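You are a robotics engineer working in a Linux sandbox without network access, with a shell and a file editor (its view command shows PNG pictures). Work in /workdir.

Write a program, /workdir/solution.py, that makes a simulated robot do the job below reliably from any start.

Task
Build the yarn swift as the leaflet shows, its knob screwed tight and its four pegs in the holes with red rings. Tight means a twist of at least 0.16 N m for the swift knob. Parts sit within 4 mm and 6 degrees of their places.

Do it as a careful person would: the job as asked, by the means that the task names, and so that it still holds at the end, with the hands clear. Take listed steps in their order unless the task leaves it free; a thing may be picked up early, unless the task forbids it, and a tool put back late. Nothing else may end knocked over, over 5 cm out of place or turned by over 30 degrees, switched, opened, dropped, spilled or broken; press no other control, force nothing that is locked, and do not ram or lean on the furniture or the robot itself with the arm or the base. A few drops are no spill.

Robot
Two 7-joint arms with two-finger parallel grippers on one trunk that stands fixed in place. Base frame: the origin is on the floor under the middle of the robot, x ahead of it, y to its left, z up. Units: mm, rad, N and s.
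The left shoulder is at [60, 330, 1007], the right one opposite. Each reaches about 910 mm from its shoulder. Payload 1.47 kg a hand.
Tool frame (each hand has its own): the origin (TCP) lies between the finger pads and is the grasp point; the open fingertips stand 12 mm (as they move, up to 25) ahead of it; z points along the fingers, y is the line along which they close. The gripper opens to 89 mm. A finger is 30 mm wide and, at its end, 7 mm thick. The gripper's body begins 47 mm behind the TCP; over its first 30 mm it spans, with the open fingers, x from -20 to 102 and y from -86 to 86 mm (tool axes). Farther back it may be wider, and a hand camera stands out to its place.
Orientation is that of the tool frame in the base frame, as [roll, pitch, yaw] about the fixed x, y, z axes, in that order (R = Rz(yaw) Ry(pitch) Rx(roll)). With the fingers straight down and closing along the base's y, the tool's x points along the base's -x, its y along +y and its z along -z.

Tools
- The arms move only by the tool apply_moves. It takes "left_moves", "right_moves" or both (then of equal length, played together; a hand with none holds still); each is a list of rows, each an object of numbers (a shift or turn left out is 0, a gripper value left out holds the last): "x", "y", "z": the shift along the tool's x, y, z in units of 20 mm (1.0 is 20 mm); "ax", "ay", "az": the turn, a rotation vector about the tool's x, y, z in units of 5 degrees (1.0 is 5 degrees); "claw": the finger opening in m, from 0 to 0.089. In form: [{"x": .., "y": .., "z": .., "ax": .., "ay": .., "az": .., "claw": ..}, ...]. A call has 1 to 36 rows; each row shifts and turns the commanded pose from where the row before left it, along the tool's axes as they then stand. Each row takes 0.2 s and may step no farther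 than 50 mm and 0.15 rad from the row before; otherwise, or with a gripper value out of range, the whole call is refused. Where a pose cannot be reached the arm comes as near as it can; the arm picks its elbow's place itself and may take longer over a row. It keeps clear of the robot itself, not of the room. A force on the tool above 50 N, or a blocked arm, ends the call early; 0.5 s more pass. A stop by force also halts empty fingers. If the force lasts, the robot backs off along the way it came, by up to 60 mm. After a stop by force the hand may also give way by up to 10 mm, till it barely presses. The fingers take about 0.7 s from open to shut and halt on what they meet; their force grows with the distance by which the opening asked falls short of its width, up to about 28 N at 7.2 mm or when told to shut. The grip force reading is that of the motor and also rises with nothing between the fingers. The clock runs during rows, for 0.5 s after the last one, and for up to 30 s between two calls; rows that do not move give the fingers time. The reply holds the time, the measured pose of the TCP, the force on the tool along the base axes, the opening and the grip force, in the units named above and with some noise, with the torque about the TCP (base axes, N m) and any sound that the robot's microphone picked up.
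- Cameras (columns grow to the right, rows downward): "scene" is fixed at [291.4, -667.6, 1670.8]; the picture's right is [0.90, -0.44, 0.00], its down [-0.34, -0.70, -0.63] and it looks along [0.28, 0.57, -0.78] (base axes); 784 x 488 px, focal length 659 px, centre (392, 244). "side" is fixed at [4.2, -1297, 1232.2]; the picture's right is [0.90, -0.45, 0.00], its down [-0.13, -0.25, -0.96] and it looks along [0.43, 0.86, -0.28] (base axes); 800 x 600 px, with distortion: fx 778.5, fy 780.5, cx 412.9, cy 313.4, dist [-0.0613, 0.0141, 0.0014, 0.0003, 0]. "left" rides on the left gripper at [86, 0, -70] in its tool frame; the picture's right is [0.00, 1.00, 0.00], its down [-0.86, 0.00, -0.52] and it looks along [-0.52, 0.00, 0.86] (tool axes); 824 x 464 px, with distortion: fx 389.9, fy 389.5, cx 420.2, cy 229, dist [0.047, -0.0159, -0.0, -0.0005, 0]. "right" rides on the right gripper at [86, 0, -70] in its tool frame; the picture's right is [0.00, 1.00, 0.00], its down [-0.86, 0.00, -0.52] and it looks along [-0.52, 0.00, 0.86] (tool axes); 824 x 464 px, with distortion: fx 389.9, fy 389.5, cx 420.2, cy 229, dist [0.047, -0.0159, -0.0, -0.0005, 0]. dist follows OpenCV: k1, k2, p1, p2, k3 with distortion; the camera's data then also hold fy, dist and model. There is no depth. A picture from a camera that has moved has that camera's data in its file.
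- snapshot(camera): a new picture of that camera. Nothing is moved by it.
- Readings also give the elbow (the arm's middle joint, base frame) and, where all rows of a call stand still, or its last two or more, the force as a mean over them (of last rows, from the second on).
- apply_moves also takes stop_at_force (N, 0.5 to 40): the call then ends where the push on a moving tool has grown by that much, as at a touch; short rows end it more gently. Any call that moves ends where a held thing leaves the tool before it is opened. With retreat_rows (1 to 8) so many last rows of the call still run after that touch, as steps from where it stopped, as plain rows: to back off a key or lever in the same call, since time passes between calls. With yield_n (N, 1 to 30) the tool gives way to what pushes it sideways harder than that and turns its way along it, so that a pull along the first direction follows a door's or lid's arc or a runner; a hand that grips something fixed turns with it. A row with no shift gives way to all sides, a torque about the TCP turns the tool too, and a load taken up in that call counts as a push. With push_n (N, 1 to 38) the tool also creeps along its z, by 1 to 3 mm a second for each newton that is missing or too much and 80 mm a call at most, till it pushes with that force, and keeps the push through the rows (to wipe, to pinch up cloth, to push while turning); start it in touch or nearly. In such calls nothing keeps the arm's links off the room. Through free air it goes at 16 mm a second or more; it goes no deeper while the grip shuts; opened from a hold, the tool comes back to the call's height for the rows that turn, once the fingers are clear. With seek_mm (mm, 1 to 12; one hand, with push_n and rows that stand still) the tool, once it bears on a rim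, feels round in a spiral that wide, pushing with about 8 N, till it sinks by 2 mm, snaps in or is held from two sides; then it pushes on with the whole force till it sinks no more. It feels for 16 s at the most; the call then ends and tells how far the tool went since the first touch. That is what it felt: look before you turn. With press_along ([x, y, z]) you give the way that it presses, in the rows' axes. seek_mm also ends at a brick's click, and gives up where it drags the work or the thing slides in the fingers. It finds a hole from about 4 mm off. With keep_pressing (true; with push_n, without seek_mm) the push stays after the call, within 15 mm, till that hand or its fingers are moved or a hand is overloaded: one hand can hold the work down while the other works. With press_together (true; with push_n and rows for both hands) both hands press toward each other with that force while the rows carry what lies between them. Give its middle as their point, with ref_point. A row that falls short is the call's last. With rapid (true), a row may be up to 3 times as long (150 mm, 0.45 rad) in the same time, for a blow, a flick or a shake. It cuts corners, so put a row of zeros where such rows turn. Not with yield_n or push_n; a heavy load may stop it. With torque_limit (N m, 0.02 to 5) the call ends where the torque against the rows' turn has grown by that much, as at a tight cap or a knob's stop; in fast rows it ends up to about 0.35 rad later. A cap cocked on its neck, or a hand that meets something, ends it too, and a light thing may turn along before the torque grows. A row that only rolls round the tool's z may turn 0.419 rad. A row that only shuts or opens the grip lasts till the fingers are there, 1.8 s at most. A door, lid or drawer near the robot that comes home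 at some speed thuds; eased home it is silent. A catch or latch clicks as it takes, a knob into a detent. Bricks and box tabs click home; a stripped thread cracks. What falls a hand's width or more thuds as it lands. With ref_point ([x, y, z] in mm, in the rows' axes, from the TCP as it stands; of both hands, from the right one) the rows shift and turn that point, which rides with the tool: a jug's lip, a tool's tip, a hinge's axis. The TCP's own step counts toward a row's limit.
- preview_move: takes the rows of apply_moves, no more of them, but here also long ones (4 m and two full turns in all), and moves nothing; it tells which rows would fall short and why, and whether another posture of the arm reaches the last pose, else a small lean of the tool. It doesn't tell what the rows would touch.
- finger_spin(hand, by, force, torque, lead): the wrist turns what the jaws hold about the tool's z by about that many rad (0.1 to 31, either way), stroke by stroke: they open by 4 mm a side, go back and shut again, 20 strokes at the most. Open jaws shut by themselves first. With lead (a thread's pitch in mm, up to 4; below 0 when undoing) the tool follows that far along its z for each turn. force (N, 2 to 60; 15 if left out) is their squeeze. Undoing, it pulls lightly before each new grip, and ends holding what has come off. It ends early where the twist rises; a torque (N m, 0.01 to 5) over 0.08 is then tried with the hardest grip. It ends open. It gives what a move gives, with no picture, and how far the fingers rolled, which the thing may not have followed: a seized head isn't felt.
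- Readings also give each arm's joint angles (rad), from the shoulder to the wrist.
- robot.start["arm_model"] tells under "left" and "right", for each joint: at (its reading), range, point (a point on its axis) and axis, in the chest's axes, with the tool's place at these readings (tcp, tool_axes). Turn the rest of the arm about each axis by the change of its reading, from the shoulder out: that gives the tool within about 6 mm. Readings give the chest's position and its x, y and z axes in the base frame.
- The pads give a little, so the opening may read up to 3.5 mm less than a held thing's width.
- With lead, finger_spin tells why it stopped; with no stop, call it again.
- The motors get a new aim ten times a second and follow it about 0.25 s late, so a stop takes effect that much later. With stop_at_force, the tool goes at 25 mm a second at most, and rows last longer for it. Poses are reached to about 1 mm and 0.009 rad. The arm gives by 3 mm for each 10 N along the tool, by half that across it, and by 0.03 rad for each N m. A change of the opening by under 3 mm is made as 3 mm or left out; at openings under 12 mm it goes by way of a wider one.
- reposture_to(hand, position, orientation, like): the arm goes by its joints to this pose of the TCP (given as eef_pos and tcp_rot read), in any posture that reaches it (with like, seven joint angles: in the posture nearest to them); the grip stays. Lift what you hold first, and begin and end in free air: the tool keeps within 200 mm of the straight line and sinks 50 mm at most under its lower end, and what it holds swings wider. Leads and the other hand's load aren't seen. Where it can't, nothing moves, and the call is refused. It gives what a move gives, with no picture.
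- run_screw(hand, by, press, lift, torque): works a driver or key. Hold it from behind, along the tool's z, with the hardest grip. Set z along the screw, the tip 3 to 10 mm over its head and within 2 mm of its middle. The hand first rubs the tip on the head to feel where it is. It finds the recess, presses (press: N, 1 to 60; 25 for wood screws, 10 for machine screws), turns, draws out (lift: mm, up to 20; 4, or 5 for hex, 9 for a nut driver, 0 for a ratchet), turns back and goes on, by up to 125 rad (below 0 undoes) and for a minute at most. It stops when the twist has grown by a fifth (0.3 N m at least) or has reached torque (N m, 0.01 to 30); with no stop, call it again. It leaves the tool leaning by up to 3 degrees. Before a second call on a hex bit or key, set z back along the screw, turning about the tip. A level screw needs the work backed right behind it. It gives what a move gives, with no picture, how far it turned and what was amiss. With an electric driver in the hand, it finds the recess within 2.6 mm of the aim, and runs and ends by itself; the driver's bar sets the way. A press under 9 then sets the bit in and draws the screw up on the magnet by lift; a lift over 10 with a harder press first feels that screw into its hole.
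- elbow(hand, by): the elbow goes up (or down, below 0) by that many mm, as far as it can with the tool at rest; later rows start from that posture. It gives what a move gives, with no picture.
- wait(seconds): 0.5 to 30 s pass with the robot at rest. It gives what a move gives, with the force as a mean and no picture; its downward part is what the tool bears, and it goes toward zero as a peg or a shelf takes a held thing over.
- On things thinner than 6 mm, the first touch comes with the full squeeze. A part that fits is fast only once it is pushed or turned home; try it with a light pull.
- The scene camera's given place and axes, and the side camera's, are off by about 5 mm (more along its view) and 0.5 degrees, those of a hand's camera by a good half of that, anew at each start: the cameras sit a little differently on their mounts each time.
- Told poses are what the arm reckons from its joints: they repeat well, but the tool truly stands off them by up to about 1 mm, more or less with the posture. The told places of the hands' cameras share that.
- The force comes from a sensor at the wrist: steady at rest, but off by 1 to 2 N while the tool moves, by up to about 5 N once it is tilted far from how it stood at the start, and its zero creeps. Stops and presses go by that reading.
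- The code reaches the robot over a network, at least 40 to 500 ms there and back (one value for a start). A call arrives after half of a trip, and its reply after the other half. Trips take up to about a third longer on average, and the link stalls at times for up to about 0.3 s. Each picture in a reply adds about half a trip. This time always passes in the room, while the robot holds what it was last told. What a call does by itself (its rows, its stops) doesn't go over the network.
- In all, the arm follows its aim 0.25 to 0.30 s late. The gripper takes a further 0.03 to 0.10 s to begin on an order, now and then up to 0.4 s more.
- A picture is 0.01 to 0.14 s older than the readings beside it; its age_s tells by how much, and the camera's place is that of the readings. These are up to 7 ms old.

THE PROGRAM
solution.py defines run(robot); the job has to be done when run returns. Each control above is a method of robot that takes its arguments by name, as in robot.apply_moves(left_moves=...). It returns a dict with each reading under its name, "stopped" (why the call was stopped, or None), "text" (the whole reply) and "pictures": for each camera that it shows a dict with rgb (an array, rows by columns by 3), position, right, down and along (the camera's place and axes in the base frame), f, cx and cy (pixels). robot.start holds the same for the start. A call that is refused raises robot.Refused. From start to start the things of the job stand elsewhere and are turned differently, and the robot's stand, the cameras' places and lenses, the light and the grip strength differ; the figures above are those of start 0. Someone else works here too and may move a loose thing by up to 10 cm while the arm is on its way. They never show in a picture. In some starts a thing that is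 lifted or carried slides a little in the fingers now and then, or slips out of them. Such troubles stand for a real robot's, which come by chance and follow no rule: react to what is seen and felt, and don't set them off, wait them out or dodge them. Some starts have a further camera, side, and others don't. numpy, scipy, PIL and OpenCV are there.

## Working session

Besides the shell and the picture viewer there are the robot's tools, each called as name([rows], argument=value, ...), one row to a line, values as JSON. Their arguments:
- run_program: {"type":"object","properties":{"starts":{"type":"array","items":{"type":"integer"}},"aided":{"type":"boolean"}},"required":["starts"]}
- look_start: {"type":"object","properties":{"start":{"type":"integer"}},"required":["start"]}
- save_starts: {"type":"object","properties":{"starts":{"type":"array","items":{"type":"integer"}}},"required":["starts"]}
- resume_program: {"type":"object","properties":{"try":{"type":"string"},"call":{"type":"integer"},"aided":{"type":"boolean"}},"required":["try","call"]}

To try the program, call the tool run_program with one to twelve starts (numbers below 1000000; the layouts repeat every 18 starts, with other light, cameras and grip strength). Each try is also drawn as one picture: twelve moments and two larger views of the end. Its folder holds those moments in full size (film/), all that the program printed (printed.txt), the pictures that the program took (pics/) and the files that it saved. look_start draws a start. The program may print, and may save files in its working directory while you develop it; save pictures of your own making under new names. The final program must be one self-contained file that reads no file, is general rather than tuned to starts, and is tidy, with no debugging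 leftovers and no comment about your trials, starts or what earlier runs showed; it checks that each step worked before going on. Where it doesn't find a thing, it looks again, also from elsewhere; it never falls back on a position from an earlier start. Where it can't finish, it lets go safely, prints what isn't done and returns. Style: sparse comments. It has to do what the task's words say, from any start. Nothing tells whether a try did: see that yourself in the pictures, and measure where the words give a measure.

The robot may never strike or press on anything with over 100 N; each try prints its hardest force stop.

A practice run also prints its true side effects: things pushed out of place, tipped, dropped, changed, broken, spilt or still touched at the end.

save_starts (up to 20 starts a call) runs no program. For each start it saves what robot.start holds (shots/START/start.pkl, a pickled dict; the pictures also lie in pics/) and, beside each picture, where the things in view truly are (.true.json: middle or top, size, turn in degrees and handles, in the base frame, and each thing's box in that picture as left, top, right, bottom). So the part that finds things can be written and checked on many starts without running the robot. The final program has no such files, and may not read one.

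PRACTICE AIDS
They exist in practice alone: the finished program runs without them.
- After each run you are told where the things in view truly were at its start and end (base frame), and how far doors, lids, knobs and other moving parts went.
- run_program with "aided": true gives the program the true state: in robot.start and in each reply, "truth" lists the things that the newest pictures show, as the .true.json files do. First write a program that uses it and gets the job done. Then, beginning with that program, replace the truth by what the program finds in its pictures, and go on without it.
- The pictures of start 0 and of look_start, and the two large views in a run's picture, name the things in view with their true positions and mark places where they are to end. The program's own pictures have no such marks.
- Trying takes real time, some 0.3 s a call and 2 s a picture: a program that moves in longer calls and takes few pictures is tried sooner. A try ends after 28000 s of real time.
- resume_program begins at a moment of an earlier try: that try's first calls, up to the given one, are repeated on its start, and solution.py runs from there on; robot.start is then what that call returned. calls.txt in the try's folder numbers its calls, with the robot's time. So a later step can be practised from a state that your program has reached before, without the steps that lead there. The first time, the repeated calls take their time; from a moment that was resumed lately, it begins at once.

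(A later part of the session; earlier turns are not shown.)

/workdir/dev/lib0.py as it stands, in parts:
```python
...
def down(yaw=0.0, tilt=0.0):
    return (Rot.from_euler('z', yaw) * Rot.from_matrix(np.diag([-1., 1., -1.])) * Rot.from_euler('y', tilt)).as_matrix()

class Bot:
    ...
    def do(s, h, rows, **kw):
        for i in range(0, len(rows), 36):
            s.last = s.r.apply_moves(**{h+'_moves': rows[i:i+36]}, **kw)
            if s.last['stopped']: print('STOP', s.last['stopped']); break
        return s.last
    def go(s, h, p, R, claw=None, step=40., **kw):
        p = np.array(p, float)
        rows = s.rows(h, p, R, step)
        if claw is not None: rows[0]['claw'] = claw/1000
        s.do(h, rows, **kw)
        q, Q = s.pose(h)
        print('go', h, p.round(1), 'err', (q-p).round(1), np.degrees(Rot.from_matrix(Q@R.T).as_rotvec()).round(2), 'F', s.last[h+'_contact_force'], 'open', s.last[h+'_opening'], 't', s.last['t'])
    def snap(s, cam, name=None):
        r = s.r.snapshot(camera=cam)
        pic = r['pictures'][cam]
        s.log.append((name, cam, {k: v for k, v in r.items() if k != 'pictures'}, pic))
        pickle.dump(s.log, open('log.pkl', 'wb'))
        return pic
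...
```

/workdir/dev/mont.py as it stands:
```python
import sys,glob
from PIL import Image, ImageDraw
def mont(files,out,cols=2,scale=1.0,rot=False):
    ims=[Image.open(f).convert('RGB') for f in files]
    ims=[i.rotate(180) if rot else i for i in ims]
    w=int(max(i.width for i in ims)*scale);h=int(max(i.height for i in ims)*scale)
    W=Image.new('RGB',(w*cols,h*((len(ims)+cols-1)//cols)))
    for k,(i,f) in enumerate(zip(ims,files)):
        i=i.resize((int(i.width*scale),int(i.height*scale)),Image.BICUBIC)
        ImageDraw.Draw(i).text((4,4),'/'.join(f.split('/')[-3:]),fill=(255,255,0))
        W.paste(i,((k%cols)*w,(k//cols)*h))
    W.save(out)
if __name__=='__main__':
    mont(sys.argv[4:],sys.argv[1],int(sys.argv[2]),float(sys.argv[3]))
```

View /workdir/v/a.png

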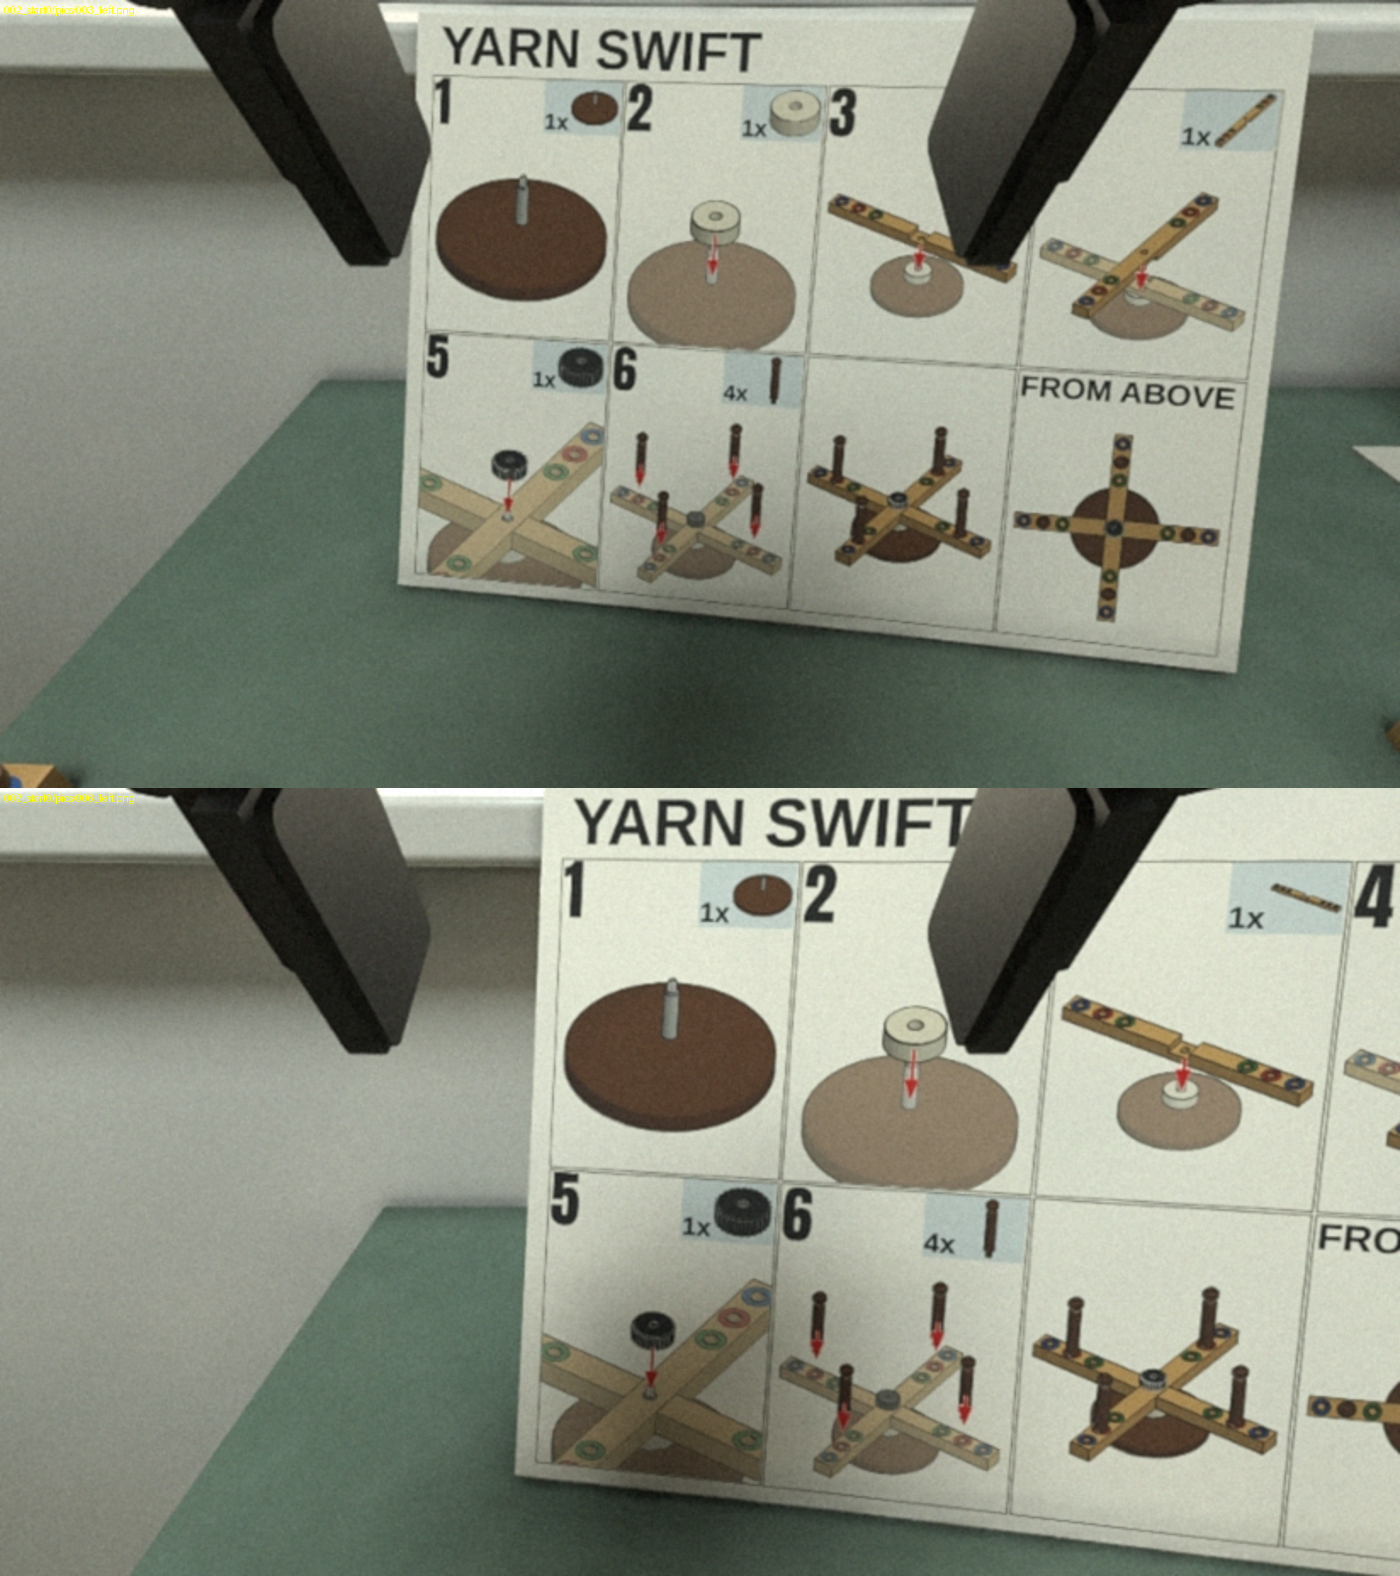

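View /workdir/v/b.png

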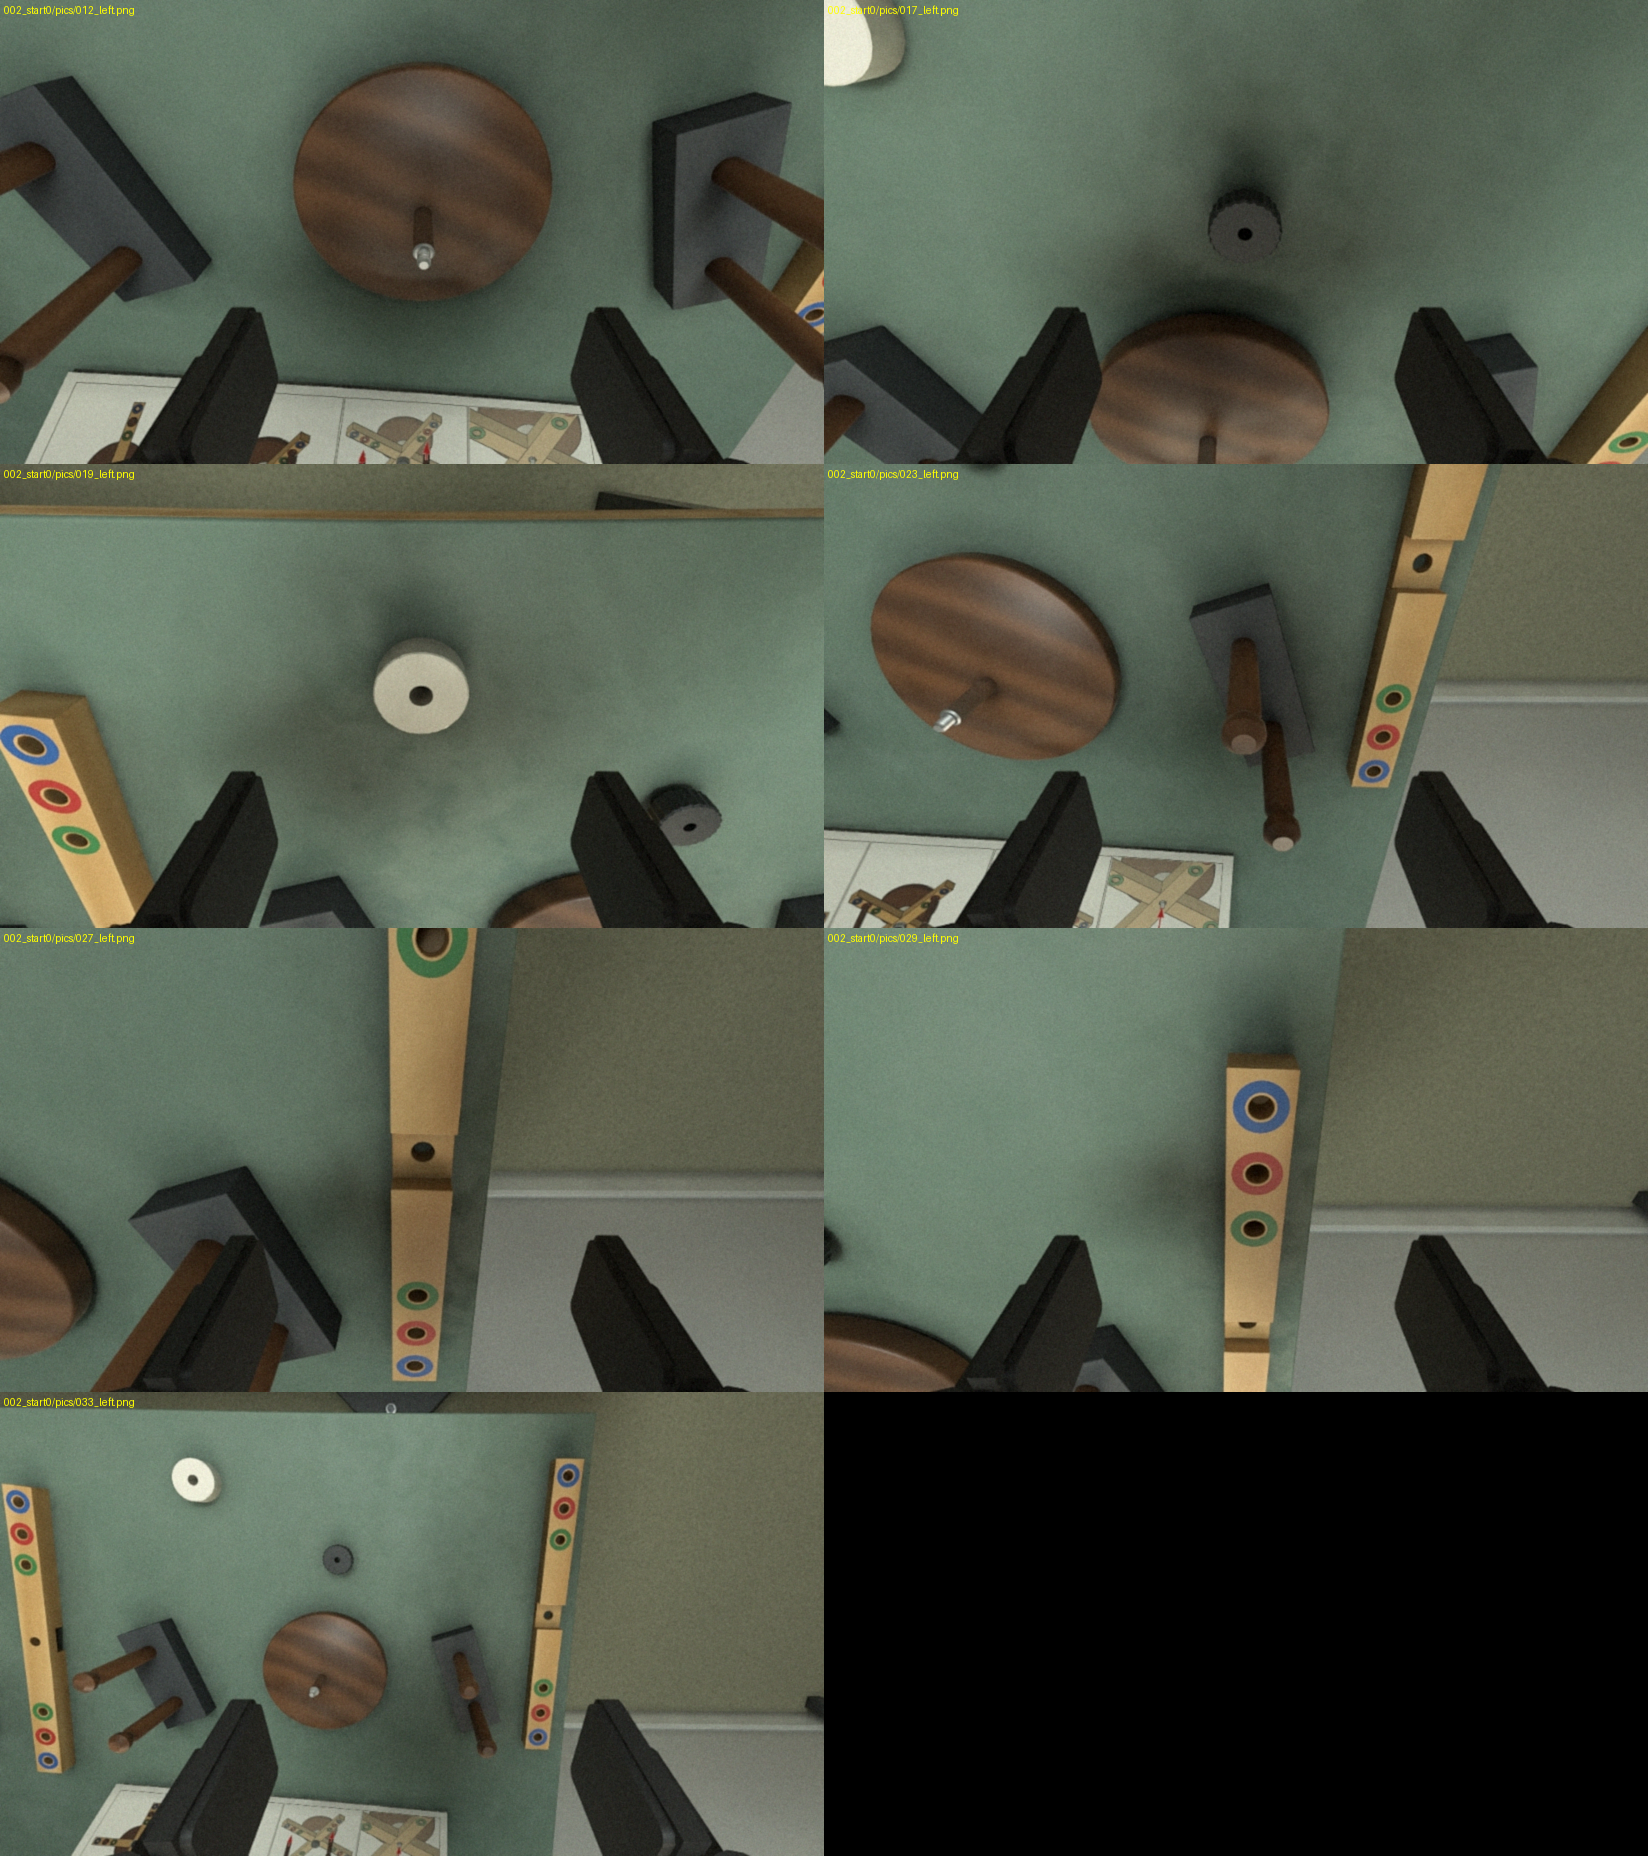

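```bash
cd /workdir; cat > dev/cam.py <<'E'
import numpy as np, cv2, json, pickle
from PIL import Image
def load(path):
    p=json.load(open(path.replace('.png','.json')))
    p['rgb']=np.array(Image.open(path).convert('RGB'))
    return p
def proj(p,X):
    X=np.asarray(X,float)-np.array(p['position'])
    x=X@np.array(p['right']);y=X@np.array(p['down']);z=X@np.array(p['along'])
    x=x/z;y=y/z
    d=p.get('dist',[0]*5);r2=x*x+y*y
    k=1+d[0]*r2+d[1]*r2*r2+d[4]*r2**3
    xd=x*k+2*d[2]*x*y+d[3]*(r2+2*x*x);yd=y*k+d[2]*(r2+2*y*y)+2*d[3]*x*y
    return np.stack([xd*p['f']+p['cx'],yd*p.get('fy',p['f'])+p['cy']],-1)
def ortho(p,c,half,res,u=(0,-1,0),v=(-1,0,0)):
    a=np.arange(-half[0],half[0],res);b=np.arange(-half[1],half[1],res)
    X=np.array(c)+a[None,:,None]*np.array(u)+b[:,None,None]*np.array(v)
    uv=proj(p,X).astype(np.float32)
    return cv2.remap(p['rgb'],uv[...,0],uv[...,1],cv2.INTER_CUBIC)
def grid(im,half,res,step=5):
    im=im.copy()
    for k in range(-200,200):
        x=int(round((k*step+half[0])/res));y=int(round((k*step+half[1])/res))
        col=(255,255,0) if k%2==0 else (0,255,255)
        if 0<=x<im.shape[1]: im[::4,x]=col
        if 0<=y<im.shape[0]: im[y,::4]=col
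    return im
E
python3 -c "
from dev.cam import *
P='runs/002_start0/pics/%03d_left.png'
g=lambda i,c,h=(25,25),**k: grid(ortho(load(P%i),c,h,0.1,**k),h,0.1)
a=np.hstack([g(19,[459,-164,736]),g(17,[539,-22,738]),g(27,[602,215,730])])
b=np.hstack([g(29,[482,219,740]),g(29,[452,220,740]),g(12,[671,-42,796])])
c=np.hstack([g(17,[671,-42,760],(25,40),v=(0,0,-1)),g(23,[671,-42,770],(25,40),u=(.85,-.52,0),v=(0,0,-1)),g(23,[711,133,800],(25,40),v=(0,0,-1))])
Image.fromarray(np.vstack([a,b,c])).save('v/a.png')
"
```

```text
(no output)
```

View /workdir/v/a.png

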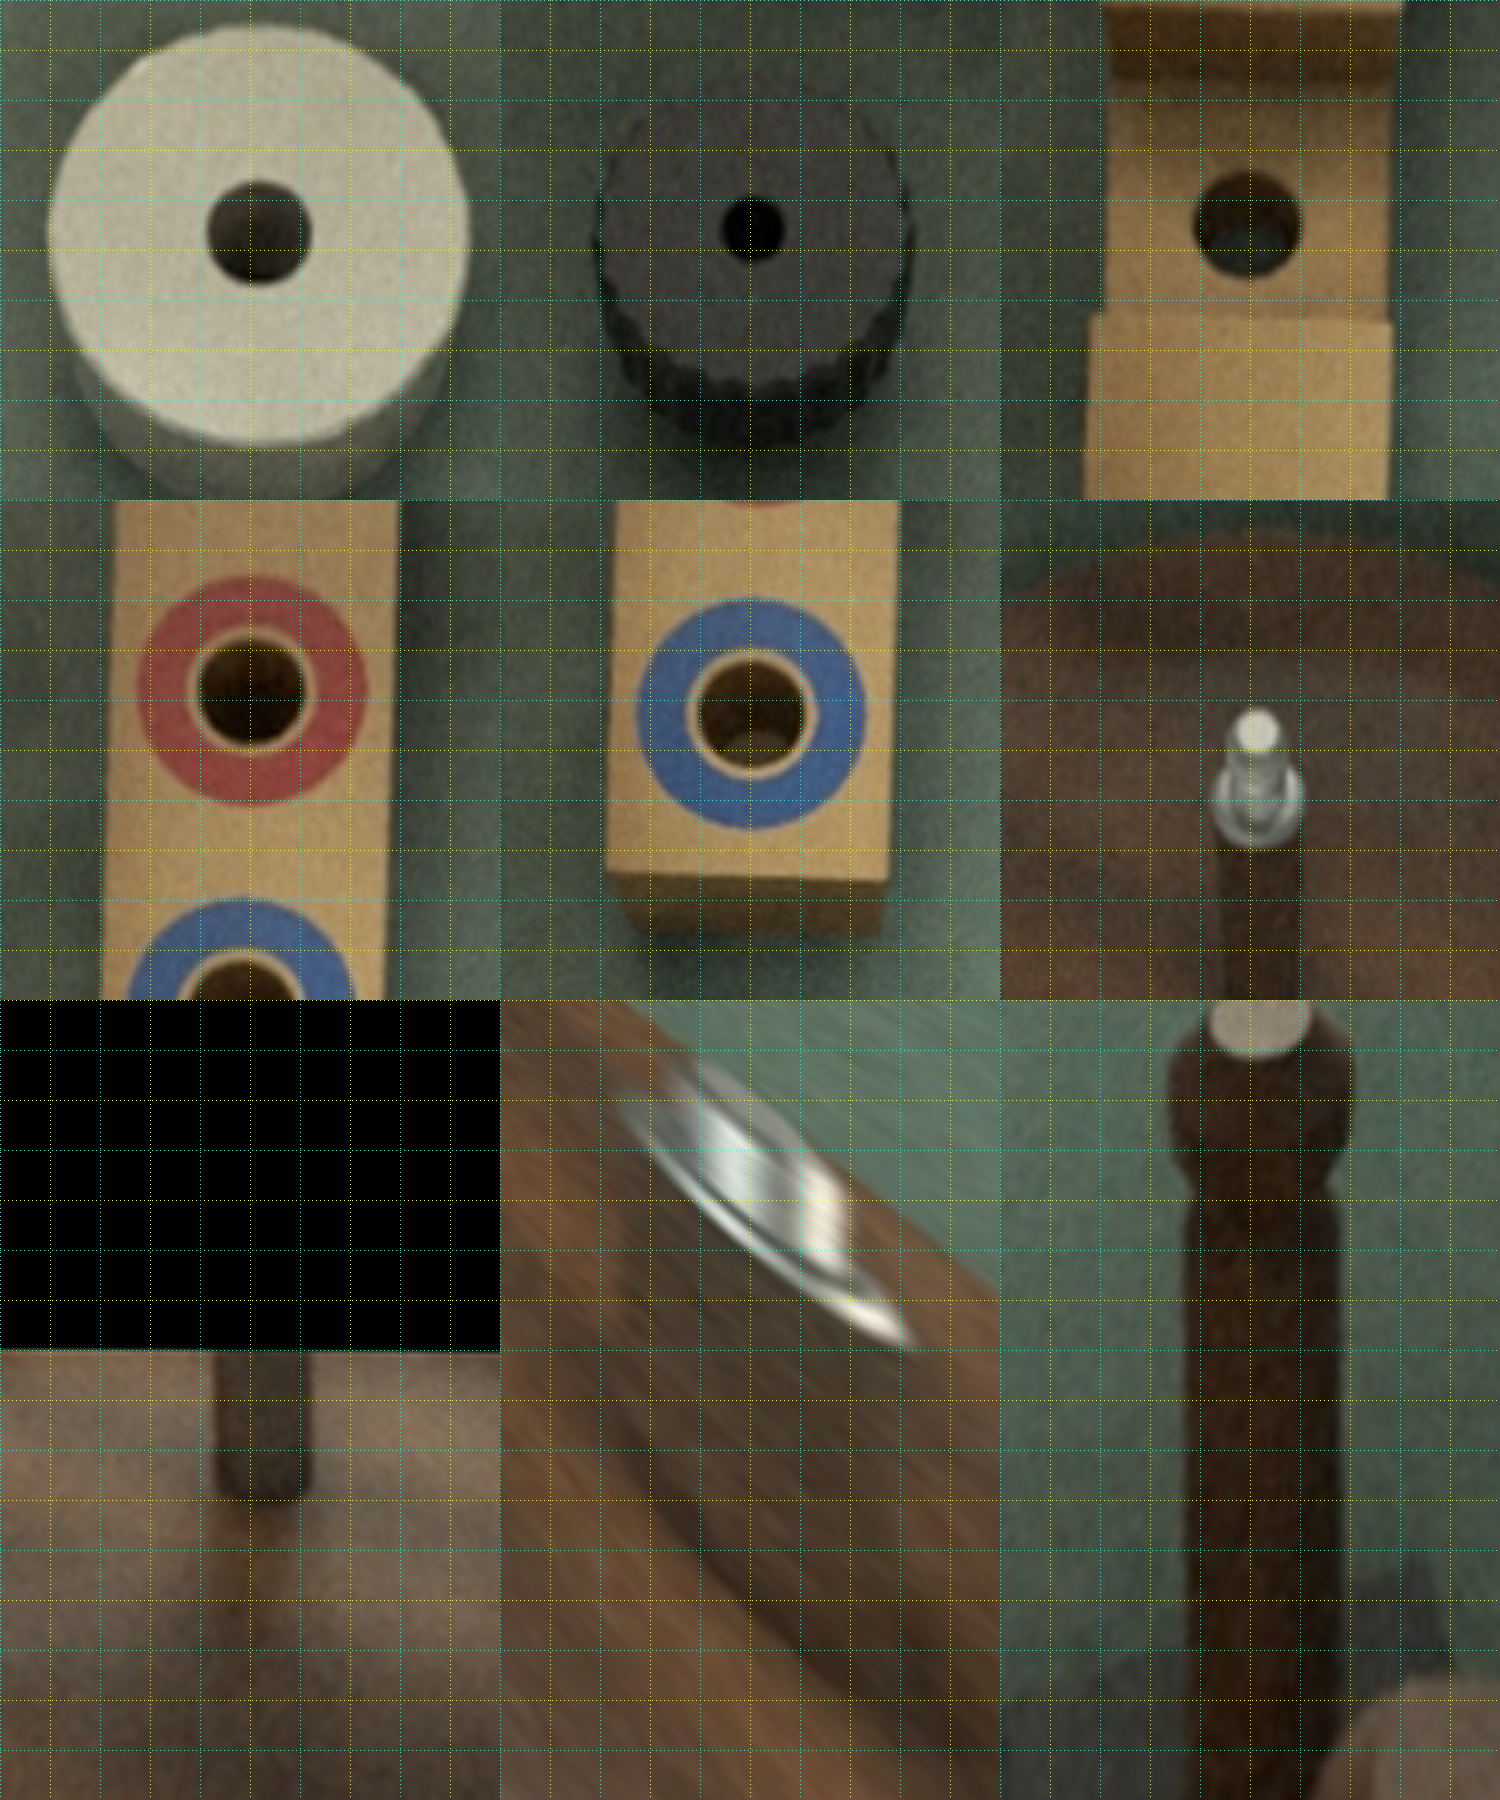

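```bash
cd /workdir; cat dev/lib0.py > solution.py; cat >> solution.py <<'E'
def run(robot):
    b = Bot(robot)
    h='right'
    def show(tag):
        print(tag, b.last['t'], b.last[h+'_eef_pos'], b.last[h+'_tcp_rot'], b.last[h+'_contact_force'], b.last[h+'_opening'], b.last[h+'_gripper_force'], b.last[h+'_joint angles'], b.last['stopped'])
    b.go('left',[400,500,1050],down(0.7))
    b.go(h,[400,-500,1000],down(0.5))
    b.go(h,[459,-164,900],down(1.2))
    for i in range(3):
        b.last=robot.wait(seconds=0.5); show('wait')
    for i in range(2):
        b.do(h,[{'x':0}]); show('zero')
    for i in range(4):
        b.do(h,[{'x':0.015}]); show('x.3')
    for i in range(4):
        b.do(h,[{'x':-0.015}]); show('-x.3')
    for i in range(3):
        b.do(h,[{'z':0.015}]); show('z.3')
    for i in range(3):
        b.do(h,[{'ax':0.04}]); show('ax.2')
    for i in range(4):
        b.go(h,[459,-164,880],down(1.2)); show('go')
    r=robot.preview_move(right_moves=[{'x':10},{'x':10},{'x':-50}]); print(r)
    r=robot.preview_move(right_moves=[{'az':10},{'az':10},{'az':10}]); print({k:v for k,v in r.items()})
    r=robot.preview_move(right_moves=[{'az':-10}]); print({k:v for k,v in r.items()})
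    b.go(h,[459,-164,800],down(1.2),claw=60); b.snap(h)
    b.go(h,[459,-164,746.5],down(1.2),step=15); b.snap(h)
    b.do(h,[{'claw':0}]); show('grip'); print(b.last['text']); b.snap(h)
    b.go(h,[459,-164,880],down(1.2)); b.snap(h); b.snap('side')
    b.go(h,[671,-42,880],down(1.2)); b.snap(h)
    b.go(h,[671,-42,850],down(1.2)); b.snap(h)
    b.go(h,[671,-42,826],down(1.2)); b.snap(h)
    b.go(h,[671,-42,826],down(1.2))
    b.do(h,[{'z':.2}]*20,stop_at_force=4); show('insert'); print(b.last['text']); b.snap(h)
    b.last=robot.wait(seconds=0.5); show('wait')
    print([t for t in b.last['truth'] if 'ring' in t['name'] or 'swift base' in t['name']])
E
```

```text
(no output)
```

run_program(starts=[0], aided=true)

```text
start 0: the program ran to its end; ended at 56 s after 48 calls; force stops 0; side effects: swift spacer is still touched; picture: runs/003_start0/film.png
truly, at the start (base frame, mm): swift base middle [671.0, -42.0, 758.0], turned -115.0 degrees; bearing ring middle [459.0, -164.0, 728.0], turned 111.0 degrees; lower swift arm middle [602.0, 215.0, 730.0], turned -2.0 degrees; upper swift arm middle [631.0, -356.0, 730.0], turned -7.0 degrees; swift peg middle [649.0, 114.0, 783.0], turned -73.0 degrees; swift peg middle [711.0, 133.0, 783.0], turned -73.0 degrees; swift peg middle [642.0, -233.0, 783.0], turned -72.0 degrees; swift peg middle [703.0, -213.0, 783.0], turned -72.0 degrees; swift knob middle [539.0, -22.0, 729.0], turned 76.0 degrees; large counterweight middle [465.0, -680.0, 726.0], turned -90.0 degrees; braiding stand top middle [530.0, -505.0, 743.0], turned -90.0 degrees; peg block middle [680.0, 123.0, 732.0], turned -73.0 degrees; rest block middle [530.0, -505.0, 727.0], turned -90.0 degrees; braiding stand leg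 middle [680.0, -539.0, 821.0], turned -90.0 degrees; braiding stand leg middle [680.0, -471.0, 821.0], turned -90.0 degrees; braiding stand base middle [630.0, -725.0, 747.0], turned -90.0 degrees
truly, at the end (base frame, mm): swift base middle [671.0, -42.0, 758.0], turned -115.0 degrees; bearing ring middle [671.0, -43.0, 758.0], turned 112.0 degrees; lower swift arm middle [602.0, 215.0, 730.0], turned -2.0 degrees; upper swift arm middle [631.0, -356.0, 730.0], turned -7.0 degrees; swift peg middle [649.0, 114.0, 783.0], turned -73.0 degrees; swift peg middle [711.0, 133.0, 783.0], turned -73.0 degrees; swift peg middle [642.0, -233.0, 783.0], turned -72.0 degrees; swift peg middle [703.0, -213.0, 783.0], turned -72.0 degrees; swift knob middle [539.0, -22.0, 729.0], turned 76.0 degrees; peg block middle [680.0, 123.0, 732.0], turned -73.0 degrees; peg block middle [672.0, -223.0, 732.0], turned -72.0 degrees; leaflet middle [942.0, -115.0, 853.0], turned -97.0 degrees; braiding stand leg middle [680.0, -471.0, 821.0], turned -90.0 degrees; braiding stand leg middle [740.0, -471.0, 821.0], turned -90.0 degrees
rn about the tool's z of: [1.396, -6.283]
chest position: [-0.2, -0.1, 1007.0]
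chest axes: [[1.0, 0.0, 0.0], [0.0, 1.0, 0.0], [0.0, 0.0, 1.0]]
go right [ 459. -164.  880.] err [-1.1  0.   0.8] [-0.03 -0.08 -0.25] F [0.2, -0.3, -0.1] open 40.7 t 41.3
go right [671. -42. 880.] err [-0.2  1.1 -0.6] [-0.09  0.25  0.15] F [0.3, -0.1, -0.1] open 40.7 t 44.4
go right [671. -42. 850.] err [ 0.6 -0.5  1.2] [ 0.1  -0.06  0.21] F [-0.1, -0.3, -0.2] open 40.7 t 46.5
go right [671. -42. 826.] err [-0.2  0.  -0.8] [0.03 0.09 0.21] F [-0.1, -0.1, -1.1] open 40.7 t 48.1
go right [671. -42. 826.] err [ 0.4  0.3 -0.9] [ 0.09 -0.07 -0.25] F [-0.1, -0.6, -0.3] open 40.7 t 50.3
STOP stopped in row 14 (right hand): the force on the tool changed by as much as was asked; the commanded pose now lies on the row's line, as far along as the tool got
insert 54.0 [671.3, -41.4, 777.1] [-3.141, 0.002, -1.946] [0.0, -0.1, 0.1] 40.7 27.6 [0.124, 1.016, 0.532, 1.164, -0.508, 1.087, 2.625] stopped in row 14 (right hand): the force on the tool changed by as much as was asked; the commanded pose now lies on the row's line, as far along as the tool got
t: 54.0
left_eef_pos: [400.3, 499.2, 1049.8]
left_tcp_rot: [3.14, 0.002, -2.442]
left_contact_force: [0.3, 0.3, 0.4]
left_wrist_torque: [-0.04, 0.04, 0.01]
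left_opening: 88.8
left_gripper_force: 0.0
left_joint angles: [0.778, -0.672, -0.92, 2.108, -0.522, 1.494, -2.417]
left_elbow: [-23.0, 470.1, 1256.0]
right_eef_pos: [671.3, -41.4, 777.1]
right_tcp_rot: [-3.141, 0.002, -1.946]
right_contact_force: [0.0, -0.1, 0.1]
right_wrist_torque: [0.04, 0.03, 0.0]
right_opening: 40.7
right_gripper_force: 27.6
right_joint angles: [0.124, 1.016, 0.532, 1.164, -0.508, 1.087, 2.625]
right_elbow: [328.0, -270.0, 1123.1]
right joints allow a turn about the tool's z of: [0.873, -5.934]
chest position: [-0.2, -0.1, 1007.0]
chest axes: [[1.0, 0.0, 0.0], [0.0, 1.0, 0.0], [0.0, 0.0, 1.0]]
stopped in row 14 (right hand): the force on the tool changed by as much as was asked; the commanded pose now lies on the row's line, as far along as the tool got
wait 55.7 [671.3, -41.4, 777.1] [-3.141, 0.002, -1.946] [0.1, -0.3, -0.1] 40.7 27.9 [0.124, 1.016, 0.532, 1.164, -0.508, 1.087, 2.625] None
[{'name': 'swift base', 'centre': [671.0, -42.0, 758.0], 'size': [144.0, 144.0, 76.0], 'yaw': -115.0, 'tilt': 0, 'foot_top_z': [720.0, 796.0]}, {'name': 'bearing ring', 'centre': [671.0, -43.0, 758.0], 'size': [42.0, 42.0, 16.0], 'yaw': 112.0, 'tilt': 0, 'foot_top_z': [750.0, 766.0]}]
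```

```bash
cd /workdir; cat runs/003_start0/printed.txt | cut -c1-900
```

```text
go left [ 400.  500. 1050.] err [ 0.2 -1.  -0.1] [ 0.14 -0.03 -0.02] F [0.2, 0.3, -0.1] open 88.8 t 3.2
go right [ 400. -500. 1000.] err [ 0.1  0.8 -0.3] [-0.34 -0.05  0.03] F [-0.1, 0.1, 0.0] open 88.8 t 4.8
go right [ 459. -164.  900.] err [ 0.1 -1.1  1.5] [ 0.43  0.3  -0.14] F [0.1, 0.1, 0.1] open 88.8 t 8.1
wait 9.4 [459.1, -165.0, 901.5] [3.134, 0.005, -1.944] [-0.1, 0.0, 0.2] 88.8 0.1 [-0.347, -0.056, 0.73, 2.286, 0.058, 0.897, 2.29] None
wait 10.7 [459.1, -165.0, 901.5] [3.134, 0.005, -1.944] [0.1, 0.0, 0.2] 88.8 0.0 [-0.347, -0.056, 0.73, 2.286, 0.058, 0.897, 2.29] None
wait 12.0 [459.1, -165.0, 901.5] [3.134, 0.005, -1.944] [0.0, 0.1, 0.3] 88.8 0.0 [-0.347, -0.056, 0.73, 2.286, 0.058, 0.897, 2.29] None
zero 13.7 [459.5, -164.0, 901.4] [3.134, 0.005, -1.944] [0.1, 0.0, 0.3] 88.8 0.0 [-0.346, -0.052, 0.73, 2.285, 0.056, 0.899, 2.293] None
zero 14.7 [459.5, -164.1, 901.3] [3.134, 0.005, -1.944] [0.1, 0.1, 0.2] 88.8 0.1 [-0.346, -0.052, 0.73, 2.285, 0.056, 0.897, 2.293] None
x.3 15.7 [459.5, -164.1, 901.3] [3.134, 0.005, -1.944] [0.1, 0.1, 0.3] 88.8 0.0 [-0.346, -0.052, 0.73, 2.285, 0.056, 0.897, 2.293] None
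x.3 16.7 [459.1, -165.1, 901.5] [3.134, 0.005, -1.944] [0.0, -0.3, 0.2] 88.8 0.1 [-0.347, -0.056, 0.73, 2.288, 0.058, 0.897, 2.288] None
x.3 17.7 [459.1, -165.0, 901.5] [3.134, 0.005, -1.944] [0.0, -0.4, 0.2] 88.8 0.1 [-0.346, -0.056, 0.73, 2.288, 0.058, 0.897, 2.29] None
x.3 18.7 [459.1, -165.0, 901.5] [3.134, 0.005, -1.944] [0.0, -0.4, 0.3] 88.8 0.1 [-0.346, -0.056, 0.73, 2.288, 0.058, 0.897, 2.29] None
-x.3 19.6 [459.1, -165.0, 901.5] [3.134, 0.005, -1.944] [0.0, -0.3, 0.2] 88.8 0.0 [-0.346, -0.056, 0.73, 2.288, 0.058, 0.897, 2.29] None
-x.3 20.7 [459.1, -165.0, 901.5] [3.134, 0.005, -1.944] [0.1, -0.4, 0.2] 88.8 0.0 [-0.346, -0.056, 0.73, 2.288, 0.058, 0.897, 2.29] None
-x.3 21.6 [459.1, -165.0, 901.5] [3.134, 0.005, -1.944] [0.0, -0.4, 0.1] 88.8 0.0 [-0.346, -0.056, 0.73, 2.288, 0.058, 0.897, 2.29] None
-x.3 22.7 [459.5, -164.0, 901.3] [3.134, 0.005, -1.944] [0.4, -0.6, 0.2] 88.8 0.1 [-0.346, -0.052, 0.73, 2.285, 0.056, 0.897, 2.293] None
z.3 23.7 [459.5, -164.1, 901.3] [3.134, 0.005, -1.944] [0.3, -0.7, 0.2] 88.8 0.0 [-0.346, -0.052, 0.73, 2.285, 0.056, 0.897, 2.293] None
z.3 24.6 [459.5, -164.1, 901.3] [3.134, 0.005, -1.944] [0.2, -0.7, 0.2] 88.8 0.0 [-0.346, -0.052, 0.73, 2.285, 0.056, 0.897, 2.293] None
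z.3 25.7 [459.4, -164.1, 900.5] [3.134, 0.005, -1.944] [0.1, 0.0, 0.1] 88.8 0.0 [-0.346, -0.051, 0.73, 2.286, 0.054, 0.895, 2.293] None
ax.2 26.6 [459.2, -163.8, 900.5] [-3.14, 0.005, -1.944] [0.3, -0.3, -0.1] 88.8 0.0 [-0.344, -0.056, 0.731, 2.292, 0.051, 0.887, 2.299] None
ax.2 27.7 [459.2, -163.9, 900.5] [-3.14, 0.005, -1.944] [0.3, -0.3, -0.2] 88.8 0.0 [-0.344, -0.056, 0.731, 2.292, 0.051, 0.887, 2.299] None
ax.2 28.7 [459.4, -163.7, 900.5] [-3.131, 0.003, -1.944] [0.2, -0.3, -0.2] 88.8 0.1 [-0.344, -0.061, 0.733, 2.299, 0.047, 0.88, 2.302] None
go right [ 459. -164.  880.] err [-0.6  0.3  0.4] [-0.16  0.22 -0.08] F [-0.2, 0.1, -0.2] open 88.8 t 29.7
go 29.7 [458.4, -163.7, 880.4] [3.139, -0.004, -1.943] [-0.2, 0.1, -0.2] 88.8 0.0 [-0.34, -0.007, 0.737, 2.313, 0.003, 0.838, 2.334] None
go right [ 459. -164.  880.] err [ 0.5 -0.7  0.5] [ 0.3  -0.02 -0.02] F [0.4, -0.2, 0.1] open 88.8 t 30.7
go 30.7 [459.5, -164.7, 880.5] [3.14, 0.005, -1.942] [0.4, -0.2, 0.1] 88.8 0.1 [-0.344, -0.01, 0.733, 2.318, 0.016, 0.829, 2.321] None
go right [ 459. -164.  880.] err [-0.5  0.  -1. ] [ 0.3  -0.02 -0.02] F [-0.1, -0.3, -0.1] open 88.8 t 31.6
go 31.6 [458.5, -164.0, 879.0] [3.14, 0.005, -1.942] [-0.1, -0.3, -0.1] 88.8 0.2 [-0.342, -0.009, 0.733, 2.321, 0.016, 0.826, 2.325] None
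go right [ 459. -164.  880.] err [-0.1 -0.1  0.3] [-0.18  0.17 -0.08] F [0.1, -0.3, -0.3] open 88.8 t 32.6
go 32.6 [458.9, -164.1, 880.3] [3.14, -0.004, -1.943] [0.1, -0.3, -0.3] 88.8 0.0 [-0.34, -0.005, 0.735, 2.313, 0.003, 0.838, 2.335] None
{'stopped': None, 'text': 'right hand would fall short: row 3 (row 3: the arm is stretched; short by 258.0 mm and 0.0 rad; no clear posture reaches the last pose from here)', 'right hand would fall short': 'row 3 (row 3: the arm is stretched; short by 258.0 mm and 0.0 rad; no clear posture reaches the last pose from here)', 'truth': [{'name': 'swift base', 'centre': [671.0, -42.0, 758.0], 'size': [144.0, 144.0, 76.0], 'yaw': -115.0, 'tilt': 0, 'foot_top_z': [720.0, 796.0]}, {'name': 'bearing ring', 'centre': [459.0, -164.0, 728.0], 'size': [42.0, 42.0, 16.0], 'yaw': 111.0, 'tilt': 0, 'foot_top_z': [720.0, 736.0]}, {'name': 'lower swift arm', 'centre': [602.0, 215.0, 730.0], 'size': [330.0, 28.0, 20.0], 'yaw': -2.0, 'tilt': 0, 'foot_top_z': [720.0, 740.0]}, {'name': 'upper swift arm', 'centre': [631.0, -356.0, 730.0], 'size': [330.0, 28.0, 20.0], 'yaw': -7.0, 'tilt': 0, 'foot_top_z': [720
{'stopped': None, 'text': 'right hand would fall short: row 2, 3 (row 2: joint 7 at its end (1 is at the shoulder); short by 0.0 mm and 0.087 rad; another posture of the arm reaches the last pose)', 'right hand would fall short': 'row 2, 3 (row 2: joint 7 at its end (1 is at the shoulder); short by 0.0 mm and 0.087 rad; another posture of the arm reaches the last pose)', 'truth': [{'name': 'swift base', 'centre': [671.0, -42.0, 758.0], 'size': [144.0, 144.0, 76.0], 'yaw': -115.0, 'tilt': 0, 'foot_top_z': [720.0, 796.0]}, {'name': 'bearing ring', 'centre': [459.0, -164.0, 728.0], 'size': [42.0, 42.0, 16.0], 'yaw': 111.0, 'tilt': 0, 'foot_top_z': [720.0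, 736.0]}, {'name': 'lower swift arm', 'centre': [602.0, 215.0, 730.0], 'size': [330.0, 28.0, 20.0], 'yaw': -2.0, 'tilt': 0, 'foot_top_z': [720.0, 740.0]}, {'name': 'upper swift arm', 'centre': [631.0, -356.0, 730.0], 'size': [330.0, 28.0, 2
{'stopped': None, 'text': 'every row is in reach', 'every row is in reach': '', 'truth': [{'name': 'swift base', 'centre': [671.0, -42.0, 758.0], 'size': [144.0, 144.0, 76.0], 'yaw': -115.0, 'tilt': 0, 'foot_top_z': [720.0, 796.0]}, {'name': 'bearing ring', 'centre': [459.0, -164.0, 728.0], 'size': [42.0, 42.0, 16.0], 'yaw': 111.0, 'tilt': 0, 'foot_top_z': [720.0, 736.0]}, {'name': 'lower swift arm', 'centre': [602.0, 215.0, 730.0], 'size': [330.0, 28.0, 20.0], 'yaw': -2.0, 'tilt': 0, 'foot_top_z': [720.0, 740.0]}, {'name': 'upper swift arm', 'centre': [631.0, -356.0, 730.0], 'size': [330.0, 28.0, 20.0], 'yaw': -7.0, 'tilt': 0, 'foot_top_z': [720.0, 740.0]}, {'name': 'swift peg', 'centre': [649.0, 114.0, 783.0], 'size': [19.0, 19.0, 106.0], 'yaw': -73.0, 'tilt': 0, 'foot_top_z': [730.0, 836.0]}, {'name': 'swift peg', 'centre': [711.0, 133.0, 783.0], 'size': [19.0, 19.0, 106.0], 'yaw': -7
go right [ 459. -164.  800.] err [ 0.2 -0.3 -0.8] [-0.3   0.02  0.44] F [-0.4, -0.9, 0.3] open 59.9 t 35.0
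go right [ 459.  -164.   746.5] err [1.6 0.3 0.1] [ 0.13 -0.15 -0.14] F [-0.3, -0.6, -0.1] open 59.9 t 37.0
grip 39.2 [460.2, -163.5, 747.0] [-3.138, 0.005, -1.944] [-0.1, -0.5, 0.0] 40.7 27.6 [-0.227, 0.379, 0.579, 2.372, -0.449, 0.483, 2.665] None
t: 39.2
left_eef_pos: [400.3, 499.2, 1049.8]
left_tcp_rot: [3.14, 0.002, -2.442]
left_contact_force: [0.0, -0.1, 0.1]
left_mean force: [-0.07, 0.1, 0.09]
left_wrist_torque: [0.01, 0.0, -0.01]
left_opening: 88.8
left_gripper_force: 0.1
left_joint angles: [0.778, -0.674, -0.92, 2.108, -0.522, 1.494, -2.417]
left_elbow: [-22.9, 470.9, 1256.0]
right_eef_pos: [460.2, -163.5, 747.0]
right_tcp_rot: [-3.138, 0.005, -1.944]
right_contact_force: [-0.1, -0.5, 0.0]
right_mean force: [-0.15, -0.42, -0.01]
right_wrist_torque: [0.08, -0.02, 0.0]
right_opening: 40.7
right_gripper_force: 27.6
right_joint angles: [-0.227, 0.379, 0.579, 2.372, -0.449, 0.483, 2.665]
right_elbow: [212.1, -336.0, 1263.0]
right joints allow a turn about the tool's z of: [1.396, -6.283]
chest position: [-0.2, -0.1, 1007.0]
chest axes: [[1.0, 0.0, 0.0], [0.0, 1.0, 0.0], [0.0, 0.0, 1.0]]
go right [ 459. -164.  880.] err [-1.1  0.   0.8] [-0.03 -0.08 -0.25] F [0.2, -0.3, -0.1] open 40.7 t 41.3
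go right [671. -42. 880.] err [-0.2  1.1 -0.6] [-0.09  0.25  0.15] F [0.3, -0.1, -0.1] open 40.7 t 44.4
go right [671. -42. 850.] err [ 0.6 -0.5  1.2] [ 0.1  -0.06  0.21] F [-0.1, -0.3, -0.2] open 40.7 t 46.5
go right [671. -42. 826.] err [-0.2  0.  -0.8] [0.03 0.09 0.21] F [-0.1, -0.1, -1.1] open 40.7 t 48.1
go right [671. -42. 826.] err [ 0.4  0.3 -0.9] [ 0.09 -0.07 -0.25] F [-0.1, -0.6, -0.3] open 40.7 t 50.3
STOP stopped in row 14 (right hand): the force on the tool changed by as much as was asked; the commanded pose now lies on the row's line, as far along as the tool got
insert 54.0 [671.3, -41.4, 777.1] [-3.141, 0.002, -1.946] [0.0, -0.1, 0.1] 40.7 27.6 [0.124, 1.016, 0.532, 1.164, -0.508, 1.087, 2.625] stopped in row 14 (right hand): the force on the tool changed by as much as was asked; the commanded pose now lies on the row's line, as far along as the tool got
t: 54.0
left_eef_pos: [400.3, 499.2, 1049.8]
left_tcp_rot: [3.14, 0.002, -2.442]
left_contact_force: [0.3, 0.3, 0.4]
left_wrist_torque: [-0.04, 0.04, 0.01]
left_opening: 88.8
left_gripper_force: 0.0
left_joint angles: [0.778, -0.672, -0.92, 2.108, -0.522, 1.494, -2.417]
left_elbow: [-23.0, 470.1, 1256.0]
right_eef_pos: [671.3, -41.4, 777.1]
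right_tcp_rot: [-3.141, 0.002, -1.946]
right_contact_force: [0.0, -0.1, 0.1]
right_wrist_torque: [0.04, 0.03, 0.0]
right_opening: 40.7
right_gripper_force: 27.6
right_joint angles: [0.124, 1.016, 0.532, 1.164, -0.508, 1.087, 2.625]
right_elbow: [328.0, -270.0, 1123.1]
right joints allow a turn about the tool's z of: [0.873, -5.934]
chest position: [-0.2, -0.1, 1007.0]
chest axes: [[1.0, 0.0, 0.0], [0.0, 1.0, 0.0], [0.0, 0.0, 1.0]]
stopped in row 14 (right hand): the force on the tool changed by as much as was asked; the commanded pose now lies on the row's line, as far along as the tool got
wait 55.7 [671.3, -41.4, 777.1] [-3.141, 0.002, -1.946] [0.1, -0.3, -0.1] 40.7 27.9 [0.124, 1.016, 0.532, 1.164, -0.508, 1.087, 2.625] None
[{'name': 'swift base', 'centre': [671.0, -42.0, 758.0], 'size': [144.0, 144.0, 76.0], 'yaw': -115.0, 'tilt': 0, 'foot_top_z': [720.0, 796.0]}, {'name': 'bearing ring', 'centre': [671.0, -43.0, 758.0], 'size': [42.0, 42.0, 16.0], 'yaw': 112.0, 'tilt': 0, 'foot_top_z': [750.0, 766.0]}]
```

```bash
cd /workdir; ls runs/003_start0/pics/*.png | tail -n +5; python3 dev/mont.py v/a.png 2 0.9 $(ls runs/003_start0/pics/*.png | tail -n +5)
```

```text
runs/003_start0/pics/037_right.png
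runs/003_start0/pics/039_right.png
runs/003_start0/pics/041_right.png
runs/003_start0/pics/044_right.png
runs/003_start0/pics/045_side.png
runs/003_start0/pics/047_right.png
runs/003_start0/pics/050_right.png
runs/003_start0/pics/052_right.png
runs/003_start0/pics/056_right.png
```

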